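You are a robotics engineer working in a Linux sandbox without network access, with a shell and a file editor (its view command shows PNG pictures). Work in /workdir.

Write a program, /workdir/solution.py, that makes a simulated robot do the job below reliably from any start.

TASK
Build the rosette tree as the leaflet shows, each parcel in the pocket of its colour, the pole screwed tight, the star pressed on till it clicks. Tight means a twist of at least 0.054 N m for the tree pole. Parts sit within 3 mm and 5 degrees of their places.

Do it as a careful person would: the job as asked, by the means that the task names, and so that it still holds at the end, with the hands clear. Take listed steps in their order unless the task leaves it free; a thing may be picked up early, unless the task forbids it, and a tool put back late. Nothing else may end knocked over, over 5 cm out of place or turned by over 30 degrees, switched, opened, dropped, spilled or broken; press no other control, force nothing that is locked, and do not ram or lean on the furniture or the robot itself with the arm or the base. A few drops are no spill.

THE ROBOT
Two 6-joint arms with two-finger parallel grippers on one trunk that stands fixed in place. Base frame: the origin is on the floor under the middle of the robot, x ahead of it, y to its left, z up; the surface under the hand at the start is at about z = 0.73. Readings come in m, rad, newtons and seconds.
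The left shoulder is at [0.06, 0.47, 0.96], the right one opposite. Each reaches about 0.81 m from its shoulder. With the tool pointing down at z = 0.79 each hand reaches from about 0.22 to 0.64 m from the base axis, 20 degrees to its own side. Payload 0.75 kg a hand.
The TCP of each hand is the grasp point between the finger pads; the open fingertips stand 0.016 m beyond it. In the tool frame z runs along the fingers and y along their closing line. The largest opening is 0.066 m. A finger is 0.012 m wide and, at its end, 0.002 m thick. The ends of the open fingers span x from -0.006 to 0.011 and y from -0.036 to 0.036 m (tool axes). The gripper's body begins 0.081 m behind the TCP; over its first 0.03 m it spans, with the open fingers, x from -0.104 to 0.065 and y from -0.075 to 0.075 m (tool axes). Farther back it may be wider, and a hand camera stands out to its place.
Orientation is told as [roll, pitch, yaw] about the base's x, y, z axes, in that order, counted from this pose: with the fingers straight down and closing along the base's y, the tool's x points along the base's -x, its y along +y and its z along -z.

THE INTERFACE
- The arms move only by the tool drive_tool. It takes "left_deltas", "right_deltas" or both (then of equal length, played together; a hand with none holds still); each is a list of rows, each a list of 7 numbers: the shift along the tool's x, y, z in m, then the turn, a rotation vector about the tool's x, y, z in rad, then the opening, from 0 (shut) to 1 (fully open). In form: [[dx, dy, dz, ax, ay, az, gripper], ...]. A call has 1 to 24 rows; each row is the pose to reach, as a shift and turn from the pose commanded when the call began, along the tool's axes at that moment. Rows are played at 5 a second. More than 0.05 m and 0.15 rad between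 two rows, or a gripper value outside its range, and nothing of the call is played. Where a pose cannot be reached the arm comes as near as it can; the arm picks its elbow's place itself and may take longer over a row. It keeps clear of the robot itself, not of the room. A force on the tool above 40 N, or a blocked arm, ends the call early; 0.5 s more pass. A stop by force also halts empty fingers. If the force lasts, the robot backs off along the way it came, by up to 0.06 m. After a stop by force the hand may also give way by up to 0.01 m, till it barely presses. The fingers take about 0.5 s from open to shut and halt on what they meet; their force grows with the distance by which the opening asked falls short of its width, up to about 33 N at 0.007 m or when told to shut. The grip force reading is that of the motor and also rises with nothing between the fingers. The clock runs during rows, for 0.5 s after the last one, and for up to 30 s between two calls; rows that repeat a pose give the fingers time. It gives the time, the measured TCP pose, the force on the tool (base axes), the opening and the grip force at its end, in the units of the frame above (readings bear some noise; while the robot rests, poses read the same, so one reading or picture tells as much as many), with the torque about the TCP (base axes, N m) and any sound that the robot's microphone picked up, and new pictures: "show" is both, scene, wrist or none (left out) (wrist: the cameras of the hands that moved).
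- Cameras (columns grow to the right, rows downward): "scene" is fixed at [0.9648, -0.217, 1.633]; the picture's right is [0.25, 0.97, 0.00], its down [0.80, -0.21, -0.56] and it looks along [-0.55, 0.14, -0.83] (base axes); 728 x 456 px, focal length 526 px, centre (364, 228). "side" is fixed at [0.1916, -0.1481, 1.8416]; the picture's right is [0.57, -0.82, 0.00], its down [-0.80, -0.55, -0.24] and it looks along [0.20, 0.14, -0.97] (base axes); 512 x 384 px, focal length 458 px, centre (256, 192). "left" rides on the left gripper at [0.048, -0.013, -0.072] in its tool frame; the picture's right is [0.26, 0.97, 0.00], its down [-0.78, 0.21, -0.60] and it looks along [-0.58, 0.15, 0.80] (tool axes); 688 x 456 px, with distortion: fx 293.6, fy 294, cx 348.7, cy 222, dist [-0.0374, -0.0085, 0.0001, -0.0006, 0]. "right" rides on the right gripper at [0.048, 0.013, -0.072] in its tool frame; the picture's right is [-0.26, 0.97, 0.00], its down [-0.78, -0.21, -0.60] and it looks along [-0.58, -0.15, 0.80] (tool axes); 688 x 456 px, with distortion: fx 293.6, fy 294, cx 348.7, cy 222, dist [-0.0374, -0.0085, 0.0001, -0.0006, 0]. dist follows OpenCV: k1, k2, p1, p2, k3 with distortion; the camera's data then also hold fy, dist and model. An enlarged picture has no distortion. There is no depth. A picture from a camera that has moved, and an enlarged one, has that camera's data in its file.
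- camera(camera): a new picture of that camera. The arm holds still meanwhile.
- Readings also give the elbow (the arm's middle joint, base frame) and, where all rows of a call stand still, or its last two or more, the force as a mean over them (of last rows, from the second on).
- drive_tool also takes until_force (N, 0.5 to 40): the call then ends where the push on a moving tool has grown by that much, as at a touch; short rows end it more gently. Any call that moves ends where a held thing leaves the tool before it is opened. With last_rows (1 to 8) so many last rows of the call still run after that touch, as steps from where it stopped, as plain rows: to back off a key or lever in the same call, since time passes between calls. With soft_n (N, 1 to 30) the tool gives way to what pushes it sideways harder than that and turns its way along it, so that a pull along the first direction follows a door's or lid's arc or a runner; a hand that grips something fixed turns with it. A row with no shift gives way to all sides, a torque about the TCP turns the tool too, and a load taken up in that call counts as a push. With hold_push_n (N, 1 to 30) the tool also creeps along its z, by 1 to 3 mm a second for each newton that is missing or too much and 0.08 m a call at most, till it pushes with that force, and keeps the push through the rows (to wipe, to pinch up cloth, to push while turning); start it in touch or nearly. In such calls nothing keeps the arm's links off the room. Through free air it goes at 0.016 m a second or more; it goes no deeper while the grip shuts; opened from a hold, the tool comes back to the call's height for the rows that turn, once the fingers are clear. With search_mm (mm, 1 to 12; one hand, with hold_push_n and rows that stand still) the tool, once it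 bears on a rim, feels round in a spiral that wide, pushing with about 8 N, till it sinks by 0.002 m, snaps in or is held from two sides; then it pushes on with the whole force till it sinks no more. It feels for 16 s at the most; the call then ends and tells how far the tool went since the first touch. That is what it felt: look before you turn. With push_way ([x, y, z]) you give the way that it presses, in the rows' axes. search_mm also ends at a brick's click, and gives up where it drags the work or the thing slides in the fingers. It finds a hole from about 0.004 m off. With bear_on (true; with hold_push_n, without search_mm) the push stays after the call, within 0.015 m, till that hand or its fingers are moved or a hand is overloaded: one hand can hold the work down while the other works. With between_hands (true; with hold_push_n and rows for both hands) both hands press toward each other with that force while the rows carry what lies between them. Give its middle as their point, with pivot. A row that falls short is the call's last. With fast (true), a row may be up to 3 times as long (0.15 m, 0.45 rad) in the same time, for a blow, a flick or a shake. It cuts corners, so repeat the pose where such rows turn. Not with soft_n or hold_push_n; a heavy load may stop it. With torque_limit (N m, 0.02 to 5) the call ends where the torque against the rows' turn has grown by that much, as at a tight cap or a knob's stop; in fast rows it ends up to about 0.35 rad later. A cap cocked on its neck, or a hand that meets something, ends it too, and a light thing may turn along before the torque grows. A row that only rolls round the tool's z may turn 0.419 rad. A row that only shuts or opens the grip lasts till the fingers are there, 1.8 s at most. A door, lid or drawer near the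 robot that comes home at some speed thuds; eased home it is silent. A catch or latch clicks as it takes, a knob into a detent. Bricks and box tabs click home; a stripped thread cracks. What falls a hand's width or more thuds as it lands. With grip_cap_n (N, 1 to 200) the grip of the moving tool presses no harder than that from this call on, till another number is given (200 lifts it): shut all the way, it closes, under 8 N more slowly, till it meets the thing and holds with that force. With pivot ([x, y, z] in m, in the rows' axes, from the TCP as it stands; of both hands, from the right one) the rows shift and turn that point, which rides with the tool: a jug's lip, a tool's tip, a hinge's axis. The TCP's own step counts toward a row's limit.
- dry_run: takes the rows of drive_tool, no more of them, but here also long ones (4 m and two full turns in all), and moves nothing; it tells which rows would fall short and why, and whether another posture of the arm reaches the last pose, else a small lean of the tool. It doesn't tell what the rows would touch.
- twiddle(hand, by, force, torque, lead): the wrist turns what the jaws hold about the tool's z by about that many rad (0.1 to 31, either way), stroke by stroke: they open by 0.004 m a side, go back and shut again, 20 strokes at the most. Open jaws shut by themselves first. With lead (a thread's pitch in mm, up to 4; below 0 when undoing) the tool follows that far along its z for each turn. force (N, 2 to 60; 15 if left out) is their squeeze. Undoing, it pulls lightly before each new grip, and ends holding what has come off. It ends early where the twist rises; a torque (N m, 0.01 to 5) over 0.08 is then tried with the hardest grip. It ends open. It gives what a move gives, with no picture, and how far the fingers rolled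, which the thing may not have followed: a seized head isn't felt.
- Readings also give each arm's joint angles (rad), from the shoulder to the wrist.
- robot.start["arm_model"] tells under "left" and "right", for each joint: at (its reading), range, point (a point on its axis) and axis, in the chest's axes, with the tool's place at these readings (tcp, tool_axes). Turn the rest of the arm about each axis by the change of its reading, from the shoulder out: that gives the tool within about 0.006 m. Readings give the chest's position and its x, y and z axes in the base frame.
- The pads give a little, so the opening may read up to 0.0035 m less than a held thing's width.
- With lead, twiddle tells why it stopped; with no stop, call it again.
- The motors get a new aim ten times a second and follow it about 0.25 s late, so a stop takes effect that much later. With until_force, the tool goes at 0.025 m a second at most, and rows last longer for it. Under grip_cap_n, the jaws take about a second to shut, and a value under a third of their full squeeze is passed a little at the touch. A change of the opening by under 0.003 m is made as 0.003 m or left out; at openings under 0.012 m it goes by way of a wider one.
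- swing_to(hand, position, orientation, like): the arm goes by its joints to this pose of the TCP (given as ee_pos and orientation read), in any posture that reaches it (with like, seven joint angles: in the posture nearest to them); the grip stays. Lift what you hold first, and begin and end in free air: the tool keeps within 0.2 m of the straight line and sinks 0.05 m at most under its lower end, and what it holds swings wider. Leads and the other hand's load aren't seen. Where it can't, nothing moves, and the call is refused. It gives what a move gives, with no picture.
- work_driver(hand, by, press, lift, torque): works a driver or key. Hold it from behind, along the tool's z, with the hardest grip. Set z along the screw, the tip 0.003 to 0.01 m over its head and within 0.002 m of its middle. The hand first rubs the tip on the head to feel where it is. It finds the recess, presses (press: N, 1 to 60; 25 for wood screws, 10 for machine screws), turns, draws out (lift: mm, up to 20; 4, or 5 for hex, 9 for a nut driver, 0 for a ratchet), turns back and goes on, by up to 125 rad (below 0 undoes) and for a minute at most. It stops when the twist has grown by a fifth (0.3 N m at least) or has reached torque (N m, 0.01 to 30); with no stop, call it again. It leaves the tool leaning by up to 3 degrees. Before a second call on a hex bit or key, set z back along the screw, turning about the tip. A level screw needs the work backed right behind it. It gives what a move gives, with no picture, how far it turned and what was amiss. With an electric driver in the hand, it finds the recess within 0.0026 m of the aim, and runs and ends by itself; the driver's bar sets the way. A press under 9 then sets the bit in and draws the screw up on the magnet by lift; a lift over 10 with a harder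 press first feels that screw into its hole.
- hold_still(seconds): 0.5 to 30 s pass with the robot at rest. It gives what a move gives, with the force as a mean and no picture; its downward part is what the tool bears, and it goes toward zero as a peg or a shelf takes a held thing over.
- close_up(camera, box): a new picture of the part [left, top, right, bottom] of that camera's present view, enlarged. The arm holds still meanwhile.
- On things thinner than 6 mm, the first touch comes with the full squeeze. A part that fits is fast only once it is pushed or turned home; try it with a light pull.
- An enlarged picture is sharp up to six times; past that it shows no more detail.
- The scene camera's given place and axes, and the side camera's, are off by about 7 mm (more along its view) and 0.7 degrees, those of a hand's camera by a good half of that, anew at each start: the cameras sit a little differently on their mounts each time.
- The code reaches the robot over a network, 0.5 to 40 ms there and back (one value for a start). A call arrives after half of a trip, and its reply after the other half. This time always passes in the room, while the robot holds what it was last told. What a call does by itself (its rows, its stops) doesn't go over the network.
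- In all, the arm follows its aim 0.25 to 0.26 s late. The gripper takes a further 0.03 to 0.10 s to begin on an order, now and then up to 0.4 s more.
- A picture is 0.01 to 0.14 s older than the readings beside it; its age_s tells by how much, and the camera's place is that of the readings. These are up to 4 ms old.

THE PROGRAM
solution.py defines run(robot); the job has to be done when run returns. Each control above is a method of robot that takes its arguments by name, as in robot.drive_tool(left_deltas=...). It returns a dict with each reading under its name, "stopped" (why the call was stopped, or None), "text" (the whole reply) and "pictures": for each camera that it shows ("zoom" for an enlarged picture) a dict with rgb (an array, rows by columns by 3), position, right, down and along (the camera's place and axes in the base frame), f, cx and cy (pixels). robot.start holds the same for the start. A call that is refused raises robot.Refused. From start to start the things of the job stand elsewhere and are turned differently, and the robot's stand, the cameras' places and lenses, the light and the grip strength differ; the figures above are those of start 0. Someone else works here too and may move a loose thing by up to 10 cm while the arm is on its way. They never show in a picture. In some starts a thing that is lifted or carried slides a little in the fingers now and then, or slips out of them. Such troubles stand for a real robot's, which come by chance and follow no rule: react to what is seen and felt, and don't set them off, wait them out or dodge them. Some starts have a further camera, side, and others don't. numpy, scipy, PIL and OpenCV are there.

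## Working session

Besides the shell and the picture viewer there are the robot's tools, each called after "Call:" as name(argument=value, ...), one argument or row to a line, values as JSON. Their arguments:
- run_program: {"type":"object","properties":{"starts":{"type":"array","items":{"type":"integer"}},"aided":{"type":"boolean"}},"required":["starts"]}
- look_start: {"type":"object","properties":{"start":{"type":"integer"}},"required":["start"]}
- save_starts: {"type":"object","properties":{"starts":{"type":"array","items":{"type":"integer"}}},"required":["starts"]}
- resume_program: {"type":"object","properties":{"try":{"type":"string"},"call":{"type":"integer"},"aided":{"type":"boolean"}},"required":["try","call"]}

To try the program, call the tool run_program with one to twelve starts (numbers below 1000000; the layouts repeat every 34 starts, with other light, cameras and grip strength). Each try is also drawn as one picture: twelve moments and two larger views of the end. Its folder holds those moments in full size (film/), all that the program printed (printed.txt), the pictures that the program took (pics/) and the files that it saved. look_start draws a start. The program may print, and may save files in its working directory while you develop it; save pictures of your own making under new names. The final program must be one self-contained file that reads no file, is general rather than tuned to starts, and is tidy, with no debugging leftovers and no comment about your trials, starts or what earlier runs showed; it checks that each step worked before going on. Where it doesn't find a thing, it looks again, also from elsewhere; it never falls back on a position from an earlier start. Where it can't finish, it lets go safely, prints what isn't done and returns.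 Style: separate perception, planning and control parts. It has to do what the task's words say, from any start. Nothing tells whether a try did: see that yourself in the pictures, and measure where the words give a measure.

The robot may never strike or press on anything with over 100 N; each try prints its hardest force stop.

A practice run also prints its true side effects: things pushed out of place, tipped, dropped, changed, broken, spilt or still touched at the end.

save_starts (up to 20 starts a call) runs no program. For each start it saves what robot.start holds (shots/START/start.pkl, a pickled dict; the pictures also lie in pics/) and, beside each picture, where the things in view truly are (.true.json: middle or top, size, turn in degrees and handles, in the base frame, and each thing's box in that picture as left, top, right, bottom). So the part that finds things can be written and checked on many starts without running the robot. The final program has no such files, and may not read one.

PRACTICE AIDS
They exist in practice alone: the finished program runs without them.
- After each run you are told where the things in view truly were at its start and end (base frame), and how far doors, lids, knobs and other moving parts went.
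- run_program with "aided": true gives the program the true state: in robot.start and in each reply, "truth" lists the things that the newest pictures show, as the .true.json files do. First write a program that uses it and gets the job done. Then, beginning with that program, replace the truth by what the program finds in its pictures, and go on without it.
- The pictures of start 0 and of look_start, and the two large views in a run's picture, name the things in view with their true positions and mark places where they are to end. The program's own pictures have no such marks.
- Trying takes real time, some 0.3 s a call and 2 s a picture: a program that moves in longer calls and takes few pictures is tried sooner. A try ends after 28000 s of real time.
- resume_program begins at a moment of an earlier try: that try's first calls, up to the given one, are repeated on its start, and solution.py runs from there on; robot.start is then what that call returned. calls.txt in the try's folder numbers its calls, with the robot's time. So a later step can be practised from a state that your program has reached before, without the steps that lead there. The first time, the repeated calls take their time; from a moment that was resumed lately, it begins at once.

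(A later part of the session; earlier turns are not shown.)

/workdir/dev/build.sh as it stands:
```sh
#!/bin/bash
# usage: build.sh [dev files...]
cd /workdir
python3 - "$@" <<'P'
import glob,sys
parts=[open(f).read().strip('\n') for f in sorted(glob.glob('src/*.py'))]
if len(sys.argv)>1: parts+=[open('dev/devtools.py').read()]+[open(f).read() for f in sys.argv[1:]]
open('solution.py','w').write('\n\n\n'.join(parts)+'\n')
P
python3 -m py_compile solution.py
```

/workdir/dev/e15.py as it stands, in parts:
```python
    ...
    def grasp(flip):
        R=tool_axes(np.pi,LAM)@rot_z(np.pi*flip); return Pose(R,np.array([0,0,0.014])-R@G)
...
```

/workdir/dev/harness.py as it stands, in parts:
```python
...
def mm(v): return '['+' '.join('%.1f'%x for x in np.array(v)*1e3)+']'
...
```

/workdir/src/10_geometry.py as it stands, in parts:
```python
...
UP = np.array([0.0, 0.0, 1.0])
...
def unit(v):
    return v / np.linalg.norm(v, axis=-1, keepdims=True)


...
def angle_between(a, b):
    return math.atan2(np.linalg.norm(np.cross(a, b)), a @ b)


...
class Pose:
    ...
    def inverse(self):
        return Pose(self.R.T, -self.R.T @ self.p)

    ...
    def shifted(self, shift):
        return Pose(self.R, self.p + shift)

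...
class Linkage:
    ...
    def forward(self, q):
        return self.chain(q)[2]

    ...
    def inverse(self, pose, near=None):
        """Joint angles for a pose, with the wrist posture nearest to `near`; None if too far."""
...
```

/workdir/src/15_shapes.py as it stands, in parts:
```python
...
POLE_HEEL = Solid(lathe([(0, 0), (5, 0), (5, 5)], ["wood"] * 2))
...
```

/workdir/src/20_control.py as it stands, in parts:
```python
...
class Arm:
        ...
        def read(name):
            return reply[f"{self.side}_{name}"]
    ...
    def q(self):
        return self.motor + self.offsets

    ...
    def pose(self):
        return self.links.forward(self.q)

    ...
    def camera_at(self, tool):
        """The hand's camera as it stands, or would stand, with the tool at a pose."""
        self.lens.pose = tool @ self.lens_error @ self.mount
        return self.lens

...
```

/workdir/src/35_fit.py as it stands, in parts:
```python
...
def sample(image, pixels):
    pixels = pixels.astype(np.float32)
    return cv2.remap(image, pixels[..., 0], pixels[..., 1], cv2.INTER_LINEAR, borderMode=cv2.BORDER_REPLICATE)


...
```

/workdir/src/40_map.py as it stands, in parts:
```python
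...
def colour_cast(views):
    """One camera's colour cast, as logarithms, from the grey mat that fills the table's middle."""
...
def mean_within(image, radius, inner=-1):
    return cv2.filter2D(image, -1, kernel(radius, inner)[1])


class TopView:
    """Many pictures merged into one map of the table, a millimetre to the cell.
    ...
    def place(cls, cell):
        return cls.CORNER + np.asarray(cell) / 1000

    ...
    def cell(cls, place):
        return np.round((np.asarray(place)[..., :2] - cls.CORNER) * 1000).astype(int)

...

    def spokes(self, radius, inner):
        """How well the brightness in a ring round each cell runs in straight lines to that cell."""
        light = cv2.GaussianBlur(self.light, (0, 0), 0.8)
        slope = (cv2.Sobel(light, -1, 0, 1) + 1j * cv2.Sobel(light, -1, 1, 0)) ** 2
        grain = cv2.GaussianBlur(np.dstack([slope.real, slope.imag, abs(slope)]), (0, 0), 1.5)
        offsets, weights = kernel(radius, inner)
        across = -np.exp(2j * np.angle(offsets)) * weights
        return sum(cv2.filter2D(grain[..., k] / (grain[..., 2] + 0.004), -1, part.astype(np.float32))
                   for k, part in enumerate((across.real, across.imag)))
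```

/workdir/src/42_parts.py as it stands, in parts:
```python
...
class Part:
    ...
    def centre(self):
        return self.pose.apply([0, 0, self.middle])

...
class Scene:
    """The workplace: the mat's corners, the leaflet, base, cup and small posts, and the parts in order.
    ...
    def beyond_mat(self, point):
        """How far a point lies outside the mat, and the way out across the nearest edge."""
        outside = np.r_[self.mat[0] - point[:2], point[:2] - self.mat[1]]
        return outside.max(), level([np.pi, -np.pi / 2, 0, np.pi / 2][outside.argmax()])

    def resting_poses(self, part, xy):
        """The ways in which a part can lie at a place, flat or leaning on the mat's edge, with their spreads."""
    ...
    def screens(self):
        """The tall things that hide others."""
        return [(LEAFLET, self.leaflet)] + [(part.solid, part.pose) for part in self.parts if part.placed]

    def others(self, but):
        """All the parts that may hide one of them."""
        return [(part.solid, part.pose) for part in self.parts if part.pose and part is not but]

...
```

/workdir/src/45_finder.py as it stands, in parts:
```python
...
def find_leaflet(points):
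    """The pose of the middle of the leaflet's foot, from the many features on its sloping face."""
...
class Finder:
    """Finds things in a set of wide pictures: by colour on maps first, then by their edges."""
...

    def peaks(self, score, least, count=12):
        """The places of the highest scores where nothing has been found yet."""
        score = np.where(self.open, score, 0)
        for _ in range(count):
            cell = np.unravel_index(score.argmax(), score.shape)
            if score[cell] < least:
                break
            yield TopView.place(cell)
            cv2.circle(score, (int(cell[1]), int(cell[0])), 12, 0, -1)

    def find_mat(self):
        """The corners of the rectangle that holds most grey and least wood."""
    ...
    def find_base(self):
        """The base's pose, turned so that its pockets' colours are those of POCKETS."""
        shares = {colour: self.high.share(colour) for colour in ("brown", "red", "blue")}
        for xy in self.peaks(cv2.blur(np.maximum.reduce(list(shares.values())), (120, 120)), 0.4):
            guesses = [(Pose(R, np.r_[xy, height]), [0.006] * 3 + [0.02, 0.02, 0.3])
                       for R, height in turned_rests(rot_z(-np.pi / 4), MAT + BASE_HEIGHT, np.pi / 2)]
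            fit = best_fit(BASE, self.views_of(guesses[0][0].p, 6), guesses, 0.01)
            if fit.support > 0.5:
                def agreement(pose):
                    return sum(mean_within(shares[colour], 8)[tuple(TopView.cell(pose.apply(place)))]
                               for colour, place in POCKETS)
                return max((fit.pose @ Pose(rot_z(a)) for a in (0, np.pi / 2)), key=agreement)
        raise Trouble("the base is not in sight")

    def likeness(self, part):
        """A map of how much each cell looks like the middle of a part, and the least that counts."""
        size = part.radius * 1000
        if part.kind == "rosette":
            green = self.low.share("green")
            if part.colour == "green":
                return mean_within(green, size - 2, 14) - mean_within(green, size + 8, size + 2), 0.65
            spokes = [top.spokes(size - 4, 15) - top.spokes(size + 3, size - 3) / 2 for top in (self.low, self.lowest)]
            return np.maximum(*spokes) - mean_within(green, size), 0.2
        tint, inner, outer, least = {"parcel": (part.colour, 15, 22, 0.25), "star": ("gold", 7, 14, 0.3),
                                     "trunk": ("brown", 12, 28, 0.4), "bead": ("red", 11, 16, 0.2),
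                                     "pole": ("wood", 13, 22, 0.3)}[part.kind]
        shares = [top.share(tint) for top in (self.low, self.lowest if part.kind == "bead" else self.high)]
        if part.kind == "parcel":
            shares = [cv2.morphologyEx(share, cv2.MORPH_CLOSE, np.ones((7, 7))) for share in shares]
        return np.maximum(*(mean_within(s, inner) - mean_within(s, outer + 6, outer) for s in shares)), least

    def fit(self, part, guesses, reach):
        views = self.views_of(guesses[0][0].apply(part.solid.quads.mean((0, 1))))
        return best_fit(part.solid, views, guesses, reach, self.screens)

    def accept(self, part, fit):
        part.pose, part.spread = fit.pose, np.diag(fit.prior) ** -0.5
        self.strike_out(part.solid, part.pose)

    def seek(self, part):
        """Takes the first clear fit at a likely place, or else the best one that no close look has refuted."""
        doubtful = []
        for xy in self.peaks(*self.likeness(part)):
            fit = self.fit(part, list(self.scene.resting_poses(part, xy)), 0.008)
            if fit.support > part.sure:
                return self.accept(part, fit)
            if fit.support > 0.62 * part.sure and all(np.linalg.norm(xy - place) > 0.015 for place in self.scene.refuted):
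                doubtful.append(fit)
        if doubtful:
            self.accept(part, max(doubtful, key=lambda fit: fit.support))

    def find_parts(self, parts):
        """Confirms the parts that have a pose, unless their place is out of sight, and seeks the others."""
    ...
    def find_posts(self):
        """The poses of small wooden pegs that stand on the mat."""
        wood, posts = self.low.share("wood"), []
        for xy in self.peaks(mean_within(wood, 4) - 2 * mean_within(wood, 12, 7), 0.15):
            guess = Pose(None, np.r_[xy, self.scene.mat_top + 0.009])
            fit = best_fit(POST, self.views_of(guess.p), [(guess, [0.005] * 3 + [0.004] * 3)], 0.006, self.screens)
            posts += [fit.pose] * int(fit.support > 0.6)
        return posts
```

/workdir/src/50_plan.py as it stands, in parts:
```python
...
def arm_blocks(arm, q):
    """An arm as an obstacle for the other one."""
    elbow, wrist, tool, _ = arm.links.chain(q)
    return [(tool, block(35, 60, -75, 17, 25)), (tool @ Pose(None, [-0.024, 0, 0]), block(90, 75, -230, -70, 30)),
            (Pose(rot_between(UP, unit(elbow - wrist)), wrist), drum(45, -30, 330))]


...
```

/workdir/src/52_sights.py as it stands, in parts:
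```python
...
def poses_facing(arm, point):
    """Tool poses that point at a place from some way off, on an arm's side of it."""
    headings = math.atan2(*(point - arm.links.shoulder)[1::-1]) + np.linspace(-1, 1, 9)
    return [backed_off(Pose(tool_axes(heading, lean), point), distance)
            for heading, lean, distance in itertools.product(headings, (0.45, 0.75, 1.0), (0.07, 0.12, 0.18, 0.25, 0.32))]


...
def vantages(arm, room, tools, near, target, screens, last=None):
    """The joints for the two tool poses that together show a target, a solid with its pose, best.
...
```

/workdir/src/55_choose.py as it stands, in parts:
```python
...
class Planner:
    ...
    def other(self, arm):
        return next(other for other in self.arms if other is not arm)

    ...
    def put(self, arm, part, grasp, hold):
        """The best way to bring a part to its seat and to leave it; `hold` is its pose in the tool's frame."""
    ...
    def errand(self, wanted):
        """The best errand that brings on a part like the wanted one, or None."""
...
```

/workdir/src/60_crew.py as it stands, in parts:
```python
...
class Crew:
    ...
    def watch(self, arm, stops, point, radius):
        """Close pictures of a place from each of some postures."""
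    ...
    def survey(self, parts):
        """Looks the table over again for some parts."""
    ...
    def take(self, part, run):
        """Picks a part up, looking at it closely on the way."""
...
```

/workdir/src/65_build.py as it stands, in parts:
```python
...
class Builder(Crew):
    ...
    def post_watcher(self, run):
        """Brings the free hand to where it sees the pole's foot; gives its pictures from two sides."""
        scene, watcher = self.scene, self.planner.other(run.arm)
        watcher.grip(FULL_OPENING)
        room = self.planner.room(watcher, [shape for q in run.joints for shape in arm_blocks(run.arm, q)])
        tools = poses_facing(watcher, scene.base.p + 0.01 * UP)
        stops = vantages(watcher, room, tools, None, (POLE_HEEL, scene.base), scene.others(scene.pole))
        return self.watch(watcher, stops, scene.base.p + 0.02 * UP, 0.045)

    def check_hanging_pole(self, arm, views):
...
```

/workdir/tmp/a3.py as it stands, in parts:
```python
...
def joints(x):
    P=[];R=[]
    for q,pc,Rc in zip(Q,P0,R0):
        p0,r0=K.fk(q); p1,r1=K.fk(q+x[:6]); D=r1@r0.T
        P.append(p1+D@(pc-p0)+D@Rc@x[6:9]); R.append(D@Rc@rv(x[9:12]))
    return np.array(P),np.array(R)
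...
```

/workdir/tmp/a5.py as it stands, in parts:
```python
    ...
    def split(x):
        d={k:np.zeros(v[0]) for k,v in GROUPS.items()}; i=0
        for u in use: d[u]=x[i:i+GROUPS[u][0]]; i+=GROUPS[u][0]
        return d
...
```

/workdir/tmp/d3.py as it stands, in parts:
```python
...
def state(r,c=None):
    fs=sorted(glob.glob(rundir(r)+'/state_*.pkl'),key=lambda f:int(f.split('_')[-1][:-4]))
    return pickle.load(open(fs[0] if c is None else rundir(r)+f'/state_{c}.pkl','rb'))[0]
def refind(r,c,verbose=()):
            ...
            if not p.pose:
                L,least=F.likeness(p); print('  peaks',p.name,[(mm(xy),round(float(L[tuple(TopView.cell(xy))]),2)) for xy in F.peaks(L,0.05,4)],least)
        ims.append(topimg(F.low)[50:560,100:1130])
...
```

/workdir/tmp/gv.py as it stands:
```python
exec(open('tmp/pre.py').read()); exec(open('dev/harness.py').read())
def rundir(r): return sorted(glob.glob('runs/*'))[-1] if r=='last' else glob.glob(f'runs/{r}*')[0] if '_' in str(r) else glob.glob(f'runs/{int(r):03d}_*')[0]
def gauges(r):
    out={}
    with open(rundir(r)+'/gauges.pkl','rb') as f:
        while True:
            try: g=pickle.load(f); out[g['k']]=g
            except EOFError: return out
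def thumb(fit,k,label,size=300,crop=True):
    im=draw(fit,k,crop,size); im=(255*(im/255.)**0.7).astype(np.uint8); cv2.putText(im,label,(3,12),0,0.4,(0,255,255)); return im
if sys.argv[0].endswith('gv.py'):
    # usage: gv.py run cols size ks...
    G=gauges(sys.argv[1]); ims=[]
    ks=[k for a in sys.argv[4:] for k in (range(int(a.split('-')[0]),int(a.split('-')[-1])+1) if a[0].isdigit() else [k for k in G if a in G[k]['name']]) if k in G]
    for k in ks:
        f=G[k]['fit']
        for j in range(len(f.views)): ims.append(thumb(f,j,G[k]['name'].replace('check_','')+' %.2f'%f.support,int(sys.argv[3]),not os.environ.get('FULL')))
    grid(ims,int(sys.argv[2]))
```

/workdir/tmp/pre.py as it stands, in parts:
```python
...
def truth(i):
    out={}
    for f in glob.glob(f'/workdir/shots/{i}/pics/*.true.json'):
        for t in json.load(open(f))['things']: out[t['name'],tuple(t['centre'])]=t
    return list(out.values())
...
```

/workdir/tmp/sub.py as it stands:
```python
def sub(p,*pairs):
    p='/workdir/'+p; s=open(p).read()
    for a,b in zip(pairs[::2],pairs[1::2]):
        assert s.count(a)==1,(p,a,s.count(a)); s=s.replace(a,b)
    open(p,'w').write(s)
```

View /workdir/tmp/a.png

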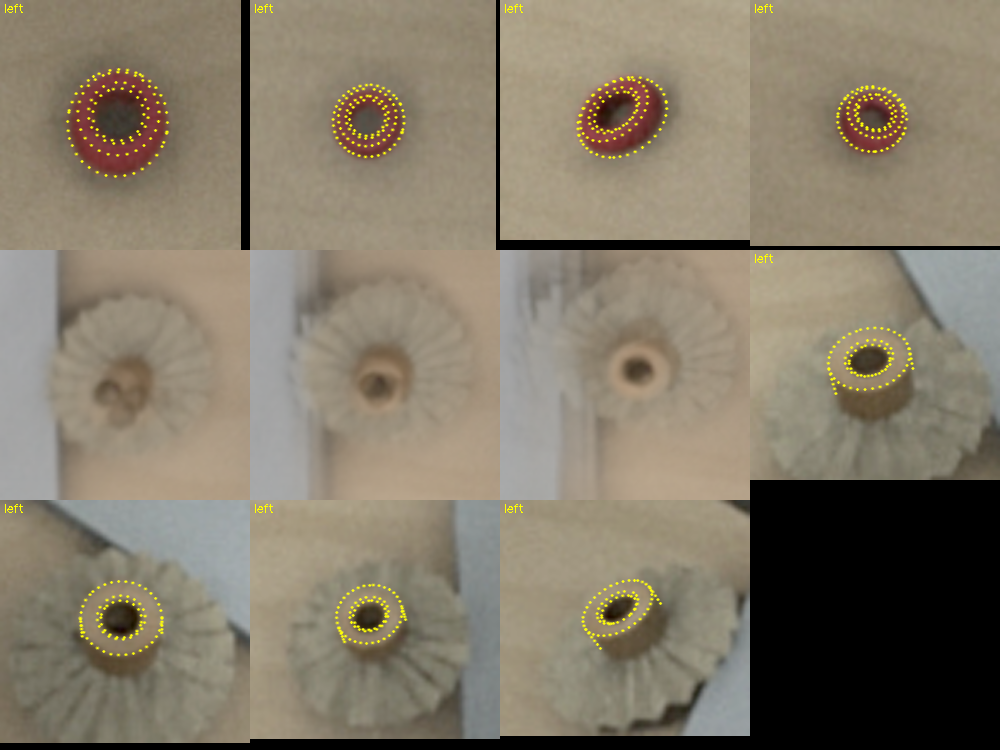

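```bash
cd /workdir && python3 - <<'E'
exec(open('/workdir/tmp/sub.py').read())
sub('src/40_map.py','''    def spokes(self, radius, inner):''','''    def holes(self):
        """How much each cell looks like the dark bore of a light hub."""
        return np.clip(mean_within(self.light, 10, 7) - mean_within(self.light, 4), 0, 0.4)

    def rim(self, place, radius):
        """How much the colour changes across most of a circle."""
        angles = np.arange(180).reshape(18, 10) * np.pi / 90
        circle = np.stack([np.sin(angles), np.cos(angles)], -1)
        inner, outer = (np.array([sample(layer, self.cell(place)[::-1] + (1000 * radius + offset) * circle).mean(1)
                                  for layer in (self.light / 3, self.tint.real.copy(), self.tint.imag.copy())]) for offset in (-6, 6))
        return np.median(np.linalg.norm(inner - outer, axis=0))

    def spokes(self, radius, inner):''')
sub('src/45_finder.py','''            return np.maximum(*spokes) - mean_within(green, size), 0.2
''','''            return np.maximum(*spokes) + self.high.holes() - mean_within(green, size), 0.35
''',
'''    def peaks(self, score, least, count=12):
        """The places of the highest scores where nothing has been found yet."""''','''    def peaks(self, score, least, count=12):
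        """The highest scores, with their places, where nothing has been found yet."""''',
'''            yield TopView.place(cell)
''','''            yield score[cell], TopView.place(cell)
''',
'for xy in self.peaks(cv2.blur','for _, xy in self.peaks(cv2.blur',
'for xy in self.peaks(mean_within(wood, 4)','for _, xy in self.peaks(mean_within(wood, 4)',
'''        for xy in self.peaks(*self.likeness(part)):
            fit = self.fit(part, list(self.scene.resting_poses(part, xy)), 0.008)
            if fit.support > part.sure:
                return self.accept(part, fit)
            if fit.support > 0.62 * part.sure and all(np.linalg.norm(xy - place) > 0.015 for place in self.scene.refuted):
                doubtful.append(fit)
        if doubtful:
            self.accept(part, max(doubtful, key=lambda fit: fit.support))
''','''        for likeness, xy in self.peaks(*self.likeness(part)):
            if part.kind == "rosette" and not self.has_size(part, xy):
                continue
            fit = self.fit(part, list(self.scene.resting_poses(part, xy)), 0.008)
            if fit.support > part.sure:
                return self.accept(part, fit)
            if fit.support > 0.55 * part.sure and all(np.linalg.norm(xy - place) > 0.015 for place in self.scene.refuted):
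                doubtful.append((likeness * fit.support / (1 + 10 * max(0, self.scene.beyond_mat(xy)[0] - 0.1)), fit))
        if doubtful:
            self.accept(part, max(doubtful, key=lambda pair: pair[0])[1])
''',
'''    def fit(self, part, guesses, reach):''','''    def has_size(self, rosette, xy):
        """Whether the rim of a rosette at some place fits this one best among those of its colour."""
        rivals = [part for part in self.scene.parts if (part.kind, part.colour) == (rosette.kind, rosette.colour)]
        return rosette is max(rivals, key=lambda part: self.low.rim(xy, part.radius) + self.lowest.rim(xy, part.radius))

    def fit(self, part, guesses, reach):''')
E
cat > tmp/d5.py <<'E'
exec(open('tmp/d3.py').read())
def check(name,S,F,T):
    out=[]
    for p in S.parts:
        if p.pose is None: out.append('!!%s MISSING'%p.name); continue
        c=[t for t in T if p.kind in t['name'] and (p.kind!='rosette' or t['name']==p.name) and (p.kind!='parcel' or p.colour in t['name'])]
        d=min([np.hypot(*(np.array(t['centre'][:2])-p.centre[:2]))*1e3 for t in c],default=-1)
        if d>12: out.append('%s off %.0f %s'%(p.name,d,mm(p.centre)))
        if p.kind=='rosette':
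            r=[(F.low.rim(p.centre[:2],q.radius)+F.lowest.rim(p.centre[:2],q.radius),q is p) for q in S.parts if q.kind==p.kind and q.colour==p.colour]
            out.append('%.2f/%.2f'%(max(a for a,b in r if b),max(a for a,b in r if not b))+('(L%.2f)'%F.likeness(p)[0][tuple(TopView.cell(p.centre))] if p.colour=='cream' else ''))
    print(name,len(F.tried) if hasattr(F,'tried') else '',' '.join(out),flush=True)
if sys.argv[0].endswith('d5.py'):
  for a in sys.argv[1:]:
    if '@' in a:
        r,c=a.split('@'); S,F=refind(r,c); st=int(r.split('start')[1])
    else:
        st=int(a); A,V,pts=survey(st); S=Scene(); S.leaflet=find_leaflet(pts); casts={s:colour_cast([v for v in V if v.side==s]) for s in A}
        F=Finder(S,V,casts,S.screens()); S.mat=F.find_mat(); S.base=F.find_base(); F.find_parts(S.parts)
    check(a,S,F,truth(st%34))
E
sed -i 's/for xy in F.peaks(L,0.05,4)/for _,xy in F.peaks(L,0.05,4)/' tmp/d3.py
(python3 tmp/d5.py 040_start4@94 040_start6@94 040_start1@94 040_start5@94 0 2 & python3 tmp/d5.py 3 7 15 16 17 18; wait)
```

```text
3  1.61/0.09 0.42/0.03(L1.23) 1.52/0.13 0.42/0.04(L0.96) 1.61/0.08 red bead off 263 [296.8 -241.7 744.9] 0.14/0.03(L0.82) 1.64/0.05
040_start4@94 65 1.47/0.22 red bead off 109 [360.2 -214.7 740.4] 0.37/0.04(L1.22) 1.61/0.08 0.42/0.04(L1.07) 1.70/0.13 0.45/0.03(L1.00) 1.56/0.04
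040_start6@94 26 1.59/0.10 0.43/0.03(L1.23) 1.58/0.12 0.42/0.03(L0.90) 1.69/0.08 0.13/0.05(L0.60) red bead off 224 [631.5 -335.1 740.1] 1.61/0.14
7  1.55/0.15 0.23/0.02(L1.08) 1.62/0.11 red bead off 72 [414.7 -266.3 744.8] 0.42/0.02(L0.96) 1.69/0.09 0.47/0.02(L0.84) 1.67/0.04
15  1.54/0.11 0.40/0.03(L1.18) red bead off 247 [570.4 -221.0 748.6] 1.46/0.11 0.39/0.05(L0.66) 1.61/0.12 0.19/0.05(L0.88) 1.55/0.04
040_start1@94 33 1.62/0.09 red bead off 279 [519.6 -267.8 745.2] 0.29/0.03(L1.20) 1.60/0.12 0.43/0.03(L1.01) 1.79/0.12 0.15/0.03(L0.90) 1.57/0.05
16  1.46/0.12 0.27/0.03(L1.22) 1.58/0.16 0.44/0.03(L1.10) 1.67/0.13 red bead off 109 [260.8 -120.6 742.8] 0.47/0.03(L0.91) 1.67/0.02
040_start5@94 25 1.58/0.09 0.22/0.03(L1.20) 1.60/0.17 0.43/0.02(L0.97) red bead off 297 [579.0 -114.3 743.1] 1.68/0.12 0.51/0.02(L1.07) 1.68/0.09
17  1.50/0.08 0.33/0.03(L1.20) 1.58/0.13 0.43/0.03(L1.02) 1.64/0.10 red bead off 227 [294.5 -316.4 746.0] 0.15/0.03(L0.83) 1.63/0.02
0  1.60/0.12 0.40/0.02(L1.17) 1.52/0.14 0.42/0.03(L1.06) red bead off 197 [386.5 -260.4 742.0] 1.66/0.14 0.14/0.04(L0.73) 1.55/0.07
18  1.53/0.08 0.35/0.03(L1.17) 1.52/0.19 red bead off 236 [367.4 -139.9 743.2] 0.43/0.02(L1.02) 1.58/0.13 0.15/0.03(L1.01) 1.63/0.03
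2  1.65/0.07 red bead off 100 [385.3 -51.7 742.4] 0.41/0.03(L1.23) 1.54/0.17 0.38/0.04(L0.81) 1.65/0.08 0.46/0.09(L0.83) 1.74/0.02
```

```bash
cd /workdir && cat > tmp/w1.py <<'E'
exec(open('tmp/d3.py').read())
for r,c in [('040_start1',438),('040_start4',509),('040_start6',516),('040_start5',1112)]:
  for dx,dy in [(0,0),(0.52,-0.16),(0.47,-0.16),(0.52,-0.06),(0.47,-0.01),(0.52,0.04)]:
    b=state(r,c); scene=b.scene
    if dx:
        d=np.r_[dx,dy,scene.base.p[2]]-scene.base.p; scene.base=scene.base.shifted(d); scene.leaflet=scene.leaflet.shifted(d*[1,1,0]); scene.cup=scene.cup.shifted(d)
        for p in scene.parts:
            if p.pose: p.pose=p.pose.shifted(d)
    e=b.planner.errand(scene.pole)
    if not e: print(r,dx,dy,'no errand'); continue
    arm=e.take.arm; part=e.part; grasp=e.take.grasp
    arm.part=part; arm.hold=grasp.pose.inverse(); part.pose=None; arm.width=0.008
    run=b.planner.put(arm,part,grasp,arm.hold); arm.motor=run.joints[0]-arm.offsets
    w=b.planner.other(arm)
    room = b.planner.room(w, [shape for q in run.joints for shape in arm_blocks(run.arm, q)])
    tools = poses_facing(w, scene.base.p + 0.01 * UP); t=time.time()
    try:
        st=vantages(w, room, tools, None, (POLE_HEEL, scene.base), scene.others(scene.pole))
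        rays=[scene.base.p-w.camera_at(w.links.forward(q)).pose.p for q in st]
        res=' '.join('d%.2f el%.0f az%.0f'%(np.linalg.norm(x),np.degrees(np.arcsin(-unit(x)[2])),np.degrees(np.arctan2(x[1],x[0]))) for x in rays)+' ang %.0f'%np.degrees(angle_between(*rays))
    except Trouble as x: res=x
    print(r,mm(scene.base.p[:2]),arm.side,len(run.poses),res)
E
python3 tmp/w1.py
```

```text
040_start1 [469.6 -106.9] right 8 d0.26 el25 az-95 d0.40 el58 az-37 ang 52
040_start1 [520.0 -160.0] right 8 d0.33 el26 az-95 d0.40 el28 az-38 ang 50
040_start1 [470.0 -160.0] right 8 d0.26 el25 az-97 d0.40 el28 az-41 ang 50
040_start1 [520.0 -60.0] right 8 d0.20 el22 az-89 d0.40 el58 az-32 ang 54
040_start1 [470.0 -10.0] right 8 d0.15 el19 az-102 d0.40 el58 az-3 ang 78
040_start1 [520.0 40.0] right 8 d0.15 el19 az-96 d0.40 el58 az3 ang 78
040_start4 [470.6 -160.0] right 8 d0.25 el25 az-97 d0.39 el28 az-27 ang 63
040_start4 [520.0 -160.0] right 8 d0.32 el26 az-95 d0.39 el28 az-38 ang 50
040_start4 [470.0 -160.0] right 8 d0.25 el25 az-97 d0.39 el28 az-27 ang 63
040_start4 [520.0 -60.0] right 8 d0.19 el22 az-89 d0.39 el28 az-33 ang 50
040_start4 [470.0 -10.0] right 8 d0.14 el19 az-102 d0.39 el28 az-33 ang 63
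040_start4 [520.0 40.0] right 8 d0.14 el19 az-96 d0.39 el28 az-13 ang 76
040_start6 [527.7 -155.1] right 8 d0.34 el25 az-94 d0.41 el27 az-66 ang 25
040_start6 [520.0 -160.0] right 8 d0.34 el25 az-94 d0.41 el27 az-66 ang 25
040_start6 [470.0 -160.0] right 8 d0.27 el23 az-97 d0.41 el27 az-26 ang 63
040_start6 [520.0 -60.0] right 8 d0.21 el21 az-88 d0.41 el58 az-31 ang 55
040_start6 [470.0 -10.0] right 8 d0.16 el17 az-102 d0.41 el58 az-18 ang 73
040_start6 [520.0 40.0] right 8 d0.16 el17 az-96 d0.41 el58 az3 ang 80
040_start5 [471.2 -64.6] right 8 d0.20 el20 az-107 d0.40 el26 az-22 ang 77
040_start5 [520.0 -160.0] right 8 d0.33 el25 az-95 d0.40 el26 az-67 ang 26
040_start5 [470.0 -160.0] right 8 d0.26 el23 az-98 d0.40 el26 az-27 ang 64
040_start5 [520.0 -60.0] right 8 d0.20 el20 az-89 d0.40 el57 az-32 ang 56
040_start5 [470.0 -10.0] right 8 d0.15 el16 az-103 d0.40 el57 az-18 ang 74
040_start5 [520.0 40.0] right 8 d0.15 el16 az-97 d0.40 el57 az2 ang 82
```

```bash
cd /workdir && python3 - <<'E'
exec(open('/workdir/tmp/sub.py').read())
sub('src/65_build.py','''        return self.watch(watcher, stops, scene.base.p + 0.02 * UP, 0.045)
''','''        stops.sort(key=lambda q: -watcher.links.forward(q).p[2])
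        return self.watch(watcher, stops, scene.base.p + 0.02 * UP, 0.045)
''','"""Brings the free hand to where it sees the pole\'s foot; gives its pictures from two sides."""','"""Has the free hand look at the pole\'s foot from two sides and stay on the lower one; gives the pictures."""')
E
dev/build.sh dev/harness.py
```

```text
(no output)
```

Call:
run_program(
  starts=[1,2,3,4,5,6,7,8,9,10,11,12],
)

```text
start 1: the simulator could not run this start; take another

start 2: the program did not end by itself; ended at 78 s after 94 calls; force stops 0; side effects: none; picture: runs/041_start2/film.png
truly, at the start (base frame, m): red toy parcel middle [0.304, -0.143, 0.751], turned -95.0 degrees; blue toy parcel middle [0.337, 0.058, 0.751], turned 92.0 degrees; red toy parcel middle [0.341, -0.006, 0.751], turned 98.0 degrees; blue toy parcel middle [0.611, -0.047, 0.751], turned -10.0 degrees; tree trunk middle [0.627, 0.187, 0.764], turned -17.0 degrees; giant green rosette middle [0.635, 0.319, 0.751], turned -116.0 degrees; red spacer bead middle [0.349, 0.302, 0.744], turned 139.0 degrees; huge cream rosette middle [0.601, -0.336, 0.751], turned 57.0 degrees; red spacer bead middle [0.473, 0.343, 0.74], turned 124.0 degrees; large green rosette middle [0.492, -0.167, 0.75], turned -90.0 degrees; red spacer bead middle [0.49, 0.411, 0.735], turned 88.0 degrees; medium cream rosette middle [0.492, 0.14, 0.75], turned -90.0 degrees; red spacer bead middle [0.412, 0.045, 0.744], turned -90.0 degrees; small green rosette middle [0.444, -0.352, 0.75], turned -143.0 degrees; red spacer bead middle [0.354, 0.103, 0.744], turned -29.0 degrees; little cream rosette middle [0.316, 0.17, 0.749], turned 178.0 degrees
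truly, at the end (base frame, m): red toy parcel middle [0.304, -0.143, 0.751], turned -95.0 degrees; blue toy parcel middle [0.337, 0.058, 0.751], turned 92.0 degrees; red toy parcel middle [0.341, -0.006, 0.751], turned 98.0 degrees; blue toy parcel middle [0.611, -0.047, 0.751], turned -10.0 degrees; tree trunk middle [0.627, 0.187, 0.764], turned -17.0 degrees; giant green rosette middle [0.635, 0.319, 0.751], turned -116.0 degrees; red spacer bead middle [0.349, 0.302, 0.744], turned 139.0 degrees; huge cream rosette middle [0.601, -0.336, 0.751], turned 57.0 degrees; red spacer bead middle [0.473, 0.343, 0.74], turned 124.0 degrees; large green rosette middle [0.492, -0.167, 0.75], turned -90.0 degrees; red spacer bead middle [0.49, 0.411, 0.735], turned 88.0 degrees; medium cream rosette middle [0.492, 0.14, 0.75], turned -90.0 degrees; red spacer bead middle [0.412, 0.045, 0.744], turned -90.0 degrees; small green rosette middle [0.444, -0.352, 0.75], turned -143.0 degrees; red spacer bead middle [0.354, 0.103, 0.744], turned -29.0 degrees; little cream rosette middle [0.316, 0.17, 0.749], turned 178.0 degrees

start 3: the program ran to its end; ended at 2034 s after 1496 calls; force stops 0; side effects: none; picture: runs/041_start3/film.png
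truly, at the start (base frame, m): red toy parcel middle [0.36, -0.045, 0.751], turned 138.0 degrees; blue toy parcel middle [0.41, 0.05, 0.751], turned 132.0 degrees; red toy parcel middle [0.304, 0.112, 0.751], turned 97.0 degrees; blue toy parcel middle [0.405, -0.138, 0.751], turned -164.0 degrees; tree trunk middle [0.568, 0.137, 0.764], turned 136.0 degrees; giant green rosette middle [0.589, 0.347, 0.75], turned 149.0 degrees; red spacer bead middle [0.292, 0.214, 0.741], turned -148.0 degrees; huge cream rosette middle [0.635, -0.324, 0.751], turned -113.0 degrees; red spacer bead middle [0.384, 0.227, 0.744], turned -6.0 degrees; large green rosette middle [0.492, -0.167, 0.75], turned -90.0 degrees; red spacer bead middle [0.307, 0.295, 0.744], turned -32.0 degrees; medium cream rosette middle [0.492, 0.14, 0.75], turned -90.0 degrees; red spacer bead middle [0.411, 0.102, 0.744], turned -67.0 degrees; small green rosette middle [0.454, -0.294, 0.75], turned 75.0 degrees; red spacer bead middle [0.402, -0.001, 0.744], turned -95.0 degrees; little cream rosette middle [0.418, 0.354, 0.746], turned 117.0 degrees
truly, at the end (base frame, m): red toy parcel middle [0.487, 0.025, 0.765], turned 90.0 degrees; blue toy parcel middle [0.487, -0.046, 0.765], turned -180.0 degrees; red toy parcel middle [0.558, -0.046, 0.765], turned 0.0 degrees; blue toy parcel middle [0.558, 0.025, 0.765], turned -90.0 degrees; tree trunk middle [0.523, -0.011, 0.786], turned -175.0 degrees; giant green rosette middle [0.522, -0.01, 0.814], turned 122.0 degrees; red spacer bead middle [0.293, 0.215, 0.741], turned -149.0 degrees; huge cream rosette middle [0.523, -0.011, 0.839], turned -35.0 degrees; red spacer bead middle [0.522, -0.011, 0.905], turned -30.0 degrees; large green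 rosette middle [0.523, -0.01, 0.864], turned -51.0 degrees; red spacer bead middle [0.523, -0.01, 0.88], turned -20.0 degrees; medium cream rosette middle [0.522, -0.011, 0.889], turned -39.0 degrees; red spacer bead middle [0.523, -0.01, 0.856], turned -96.0 degrees; small green rosette middle [0.522, -0.01, 0.914], turned 82.0 degrees; red spacer bead middle [0.523, -0.011, 0.93], turned -36.0 degrees; little cream rosette middle [0.523, -0.01, 0.94], turned 59.0 degrees
#652 T: the giant green rosette does not sit well in the hand
#658 T: the giant green rosette does not sit well in the hand
#1309 T: the red bead is not where it was seen
#1460 T: the red bead does not sit well in the hand
#1475 T: the red bead is not where it was seen
ABORT
calls 1475 real 3573s

start 4: the program ran to its end; ended at 1719 s after 1278 calls; force stops 0; side effects: none; picture: runs/041_start4/film.png
truly, at the start (base frame, m): red toy parcel middle [0.278, -0.178, 0.751], turned -133.0 degrees; blue toy parcel middle [0.282, -0.124, 0.751], turned 13.0 degrees; red toy parcel middle [0.378, -0.165, 0.751], turned -109.0 degrees; blue toy parcel middle [0.321, -0.228, 0.751], turned 67.0 degrees; tree trunk middle [0.63, 0.119, 0.764], turned 156.0 degrees; giant green rosette middle [0.532, 0.102, 0.751], turned -90.0 degrees; red spacer bead middle [0.298, 0.171, 0.744], turned -7.0 degrees; huge cream rosette middle [0.564, -0.487, 0.751], turned -60.0 degrees; red spacer bead middle [0.366, 0.246, 0.735], turned 133.0 degrees; large green rosette middle [0.442, -0.317, 0.75], turned -90.0 degrees; red spacer bead middle [0.35, 0.047, 0.744], turned 17.0 degrees; medium cream rosette middle [0.442, -0.01, 0.75], turned -90.0 degrees; red spacer bead middle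 [0.325, -0.112, 0.744], turned 172.0 degrees; small green rosette middle [0.299, -0.425, 0.75], turned -74.0 degrees; red spacer bead middle [0.367, -0.037, 0.744], turned 31.0 degrees; little cream rosette middle [0.373, 0.136, 0.749], turned 147.0 degrees
truly, at the end (base frame, m): red toy parcel middle [0.507, -0.196, 0.765], turned 89.0 degrees; blue toy parcel middle [0.436, -0.195, 0.765], turned 179.0 degrees; red toy parcel middle [0.438, -0.124, 0.765], turned -91.0 degrees; blue toy parcel middle [0.508, -0.125, 0.765], turned 89.0 degrees; tree trunk middle [0.472, -0.16, 0.786], turned 21.0 degrees; giant green rosette middle [0.472, -0.16, 0.814], turned 91.0 degrees; red spacer bead middle [0.298, 0.171, 0.744], turned -7.0 degrees; huge cream rosette middle [0.473, -0.16, 0.839], turned -6.0 degrees; red spacer bead middle [0.366, 0.246, 0.735], turned 133.0 degrees; large green rosette middle [0.473, -0.16, 0.874], turned -99.0 degrees; red spacer bead middle [0.473, -0.159, 0.865], turned 98.0 degrees; medium cream rosette middle [0.442, -0.01, 0.75], turned -90.0 degrees; red spacer bead middle [0.472, -0.16, 0.831], turned -173.0 degrees; small green rosette middle [0.299, -0.425, 0.75], turned -74.0 degrees; red spacer bead middle [0.367, -0.037, 0.744], turned 31.0 degrees; little cream rosette middle [0.373, 0.136, 0.749], turned 147.0 degrees
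#99 T: the blue parcel is not where it was seen
#602 T: the brown trunk is not where it was seen
#797 T: the giant green rosette is not where it was seen
#1084 T: the red bead does not sit well in the hand
#1268 T: the large green rosette is not where it was seen
ABORT
calls 1268 real 2704s

start 5: the simulator could not run this start; take another

start 6: the simulator could not run this start; take another

start 7: the simulator could not run this start; take another

start 8: the program ran to its end; ended at 577 s after 513 calls; force stops 0; side effects: none; picture: runs/041_start8/film.png
truly, at the start (base frame, m): red toy parcel middle [0.4, -0.055, 0.751], turned -57.0 degrees; blue toy parcel middle [0.314, 0.113, 0.751], turned -72.0 degrees; red toy parcel middle [0.301, 0.001, 0.751], turned -58.0 degrees; blue toy parcel middle [0.624, -0.02, 0.751], turned -53.0 degrees; tree trunk middle [0.576, 0.132, 0.764], turned 25.0 degrees; giant green rosette middle [0.637, 0.313, 0.751], turned 76.0 degrees; red spacer bead middle [0.47, 0.341, 0.74], turned 163.0 degrees; huge cream rosette middle [0.585, -0.364, 0.75], turned 128.0 degrees; red spacer bead middle [0.37, 0.238, 0.744], turned 103.0 degrees; large green rosette middle [0.507, -0.175, 0.75], turned 171.0 degrees; red spacer bead middle [0.421, 0.349, 0.735], turned 46.0 degrees; medium cream rosette middle [0.428, 0.133, 0.75], turned -177.0 degrees; red spacer bead middle [0.505, 0.109, 0.744], turned 51.0 degrees; small green rosette middle [0.439, -0.333, 0.75], turned 79.0 degrees; red spacer bead middle [0.346, 0.057, 0.744], turned -22.0 degrees; little cream rosette middle [0.331, 0.306, 0.749], turned -75.0 degrees
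truly, at the end (base frame, m): red toy parcel middle [0.486, 0.027, 0.765], turned -90.0 degrees; blue toy parcel middle [0.486, -0.046, 0.765], turned -180.0 degrees; red toy parcel middle [0.557, -0.046, 0.765], turned -180.0 degrees; blue toy parcel middle [0.624, -0.02, 0.751], turned -53.0 degrees; tree trunk middle [0.576, 0.132, 0.764], turned 25.0 degrees; giant green rosette middle [0.637, 0.313, 0.751], turned 76.0 degrees; red spacer bead middle [0.47, 0.341, 0.74], turned 163.0 degrees; huge cream rosette middle [0.585, -0.364, 0.75], turned 128.0 degrees; red spacer bead middle [0.37, 0.238, 0.744], turned 103.0 degrees; large green rosette middle [0.507, -0.175, 0.75], turned 171.0 degrees; red spacer bead middle [0.421, 0.349, 0.735], turned 46.0 degrees; medium cream rosette middle [0.428, 0.133, 0.75], turned -177.0 degrees; red spacer bead middle [0.505, 0.109, 0.744], turned 51.0 degrees; small green rosette middle [0.439, -0.333, 0.75], turned 79.0 degrees; red spacer bead middle [0.346, 0.057, 0.744], turned -22.0 degrees; little cream rosette middle [0.331, 0.306, 0.749], turned -75.0 degrees
#94 T: not all parts have been found
#331 T: there is no way to bring the blue parcel
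#431 T: there is no way to bring the blue parcel
#513 T: there is no way to bring the blue parcel
#513 T: there is no way to bring the blue parcel
ABORT
calls 513 real 1225s

start 9: the simulator could not run this start; take another

start 10: the simulator could not run this start; take another

start 11: the program ran to its end; ended at 1969 s after 1443 calls; force stops 0; side effects: none; picture: runs/041_start11/film.png
truly, at the start (base frame, m): red toy parcel middle [0.307, -0.022, 0.751], turned 82.0 degrees; blue toy parcel middle [0.366, 0.05, 0.751], turned -135.0 degrees; red toy parcel middle [0.507, 0.083, 0.751], turned -26.0 degrees; blue toy parcel middle [0.359, -0.054, 0.751], turned 130.0 degrees; tree trunk middle [0.562, 0.115, 0.764], turned -136.0 degrees; giant green rosette middle [0.637, 0.317, 0.751], turned -112.0 degrees; red spacer bead middle [0.322, 0.29, 0.744], turned 147.0 degrees; huge cream rosette middle [0.572, -0.349, 0.751], turned -60.0 degrees; red spacer bead middle [0.528, 0.196, 0.744], turned 49.0 degrees; large green rosette middle [0.492, -0.167, 0.75], turned -90.0 degrees; red spacer bead middle [0.416, 0.261, 0.744], turned -80.0 degrees; medium cream rosette middle [0.438, 0.375, 0.746], turned -178.0 degrees; red spacer bead middle [0.413, 0.081, 0.744], turned -95.0 degrees; small green rosette middle [0.424, -0.371, 0.747], turned -156.0 degrees; red spacer bead middle [0.434, -0.015, 0.744], turned -159.0 degrees; little cream rosette middle [0.397, 0.166, 0.749], turned -1.0 degrees
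truly, at the end (base frame, m): red toy parcel middle [0.487, 0.026, 0.765], turned 90.0 degrees; blue toy parcel middle [0.487, -0.045, 0.765], turned -90.0 degrees; red toy parcel middle [0.557, -0.046, 0.765], turned -90.0 degrees; blue toy parcel middle [0.558, 0.026, 0.765], turned -180.0 degrees; tree trunk middle [0.522, -0.011, 0.786], turned -115.0 degrees; giant green rosette middle [0.523, -0.01, 0.814], turned -143.0 degrees; red spacer bead middle [0.522, -0.01, 0.831], turned 127.0 degrees; huge cream rosette middle [0.522, -0.01, 0.839], turned 19.0 degrees; red spacer bead middle [0.522, -0.01, 0.905], turned 37.0 degrees; large green rosette middle [0.523, -0.01, 0.864], turned -142.0 degrees; medium cream rosette middle [0.522, -0.01, 0.889], turned 104.0 degrees; red spacer bead middle [0.522, -0.01, 0.88], turned -82.0 degrees; small green rosette middle [0.522, -0.01, 0.914], turned -141.0 degrees; red spacer bead middle [0.522, -0.01, 0.955], turned 158.0 degrees; little cream rosette middle [0.522, -0.011, 0.94], turned 3.0 degrees; red spacer bead middle [0.523, -0.01, 0.93], turned -22.0 degrees
#244 T: the blue parcel does not sit well in the hand
#247 T: the blue parcel does not sit well in the hand
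#256 T: the blue parcel is not where it was seen
#1428 T: there is no way to bring the gold star
#1428 T: there is no way to bring the gold star
ABORT
calls 1428 real 3305s

start 12: the simulator could not run this start; take another
```

```bash
cd /workdir && free -m; cat /sys/fs/cgroup/memory.max /sys/fs/cgroup/memory.peak 2>/dev/null; cat /sys/fs/cgroup/memory.events 2>/dev/null; nproc; df -h /workdir | tail -1; du -sh runs; ls -d runs/041*; for s in 1 2 5; do ls -la runs/041_start$s | head -12; cat runs/041_start$s/printed.txt | tail -5; done
```

```text
               total        used        free      shared  buff/cache   available
Mem:            3984         359        3498          13         355        3624
Swap:              0           0           0
2
/dev/vda        252G  5.3G   76G   7% /
3.5G	runs
runs/041_start1
runs/041_start10
runs/041_start11
runs/041_start12
runs/041_start2
runs/041_start3
runs/041_start4
runs/041_start5
runs/041_start6
runs/041_start7
runs/041_start8
runs/041_start9
total 3316
drwxr-xr-x  4 agent agent    4096 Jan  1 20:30 .
drwxr-xr-x 66 agent agent    4096 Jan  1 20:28 ..
drwxr-xr-x  2 agent agent    4096 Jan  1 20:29 .link
-rw-r--r--  1 agent agent   12079 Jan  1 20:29 calls.log
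drwxr-xr-x  2 agent agent    4096 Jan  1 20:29 pics
-rw-r--r--  1 agent agent       0 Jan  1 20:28 printed.txt
-rw-r--r--  1 agent agent  117426 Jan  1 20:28 solution.py
-rw-r--r--  1 agent agent 3245444 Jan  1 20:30 survey_94.pkl
total 4880
drwxr-xr-x  4 agent agent    4096 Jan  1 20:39 .
drwxr-xr-x 66 agent agent    4096 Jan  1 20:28 ..
-rw-r--r--  1 agent agent   12079 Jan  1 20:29 calls.log
-rw-r--r--  1 agent agent    1768 Jan  1  1970 calls.txt
drwxr-xr-x  2 agent agent    4096 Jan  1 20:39 film
-rw-r--r--  1 agent agent 1423834 Jan  1  1970 film.png
drwxr-xr-x  2 agent agent    4096 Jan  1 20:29 pics
-rw-r--r--  1 agent agent       0 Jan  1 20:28 printed.txt
-rw-r--r--  1 agent agent  117426 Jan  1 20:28 solution.py
-rw-r--r--  1 agent agent 3417641 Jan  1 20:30 survey_94.pkl
total 3256
drwxr-xr-x  4 agent agent    4096 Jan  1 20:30 .
drwxr-xr-x 66 agent agent    4096 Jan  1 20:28 ..
drwxr-xr-x  2 agent agent    4096 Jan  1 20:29 .link
-rw-r--r--  1 agent agent   12079 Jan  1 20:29 calls.log
drwxr-xr-x  2 agent agent    4096 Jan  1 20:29 pics
-rw-r--r--  1 agent agent       0 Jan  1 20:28 printed.txt
-rw-r--r--  1 agent agent  117426 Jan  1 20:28 solution.py
-rw-r--r--  1 agent agent 3184963 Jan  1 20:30 survey_94.pkl
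```

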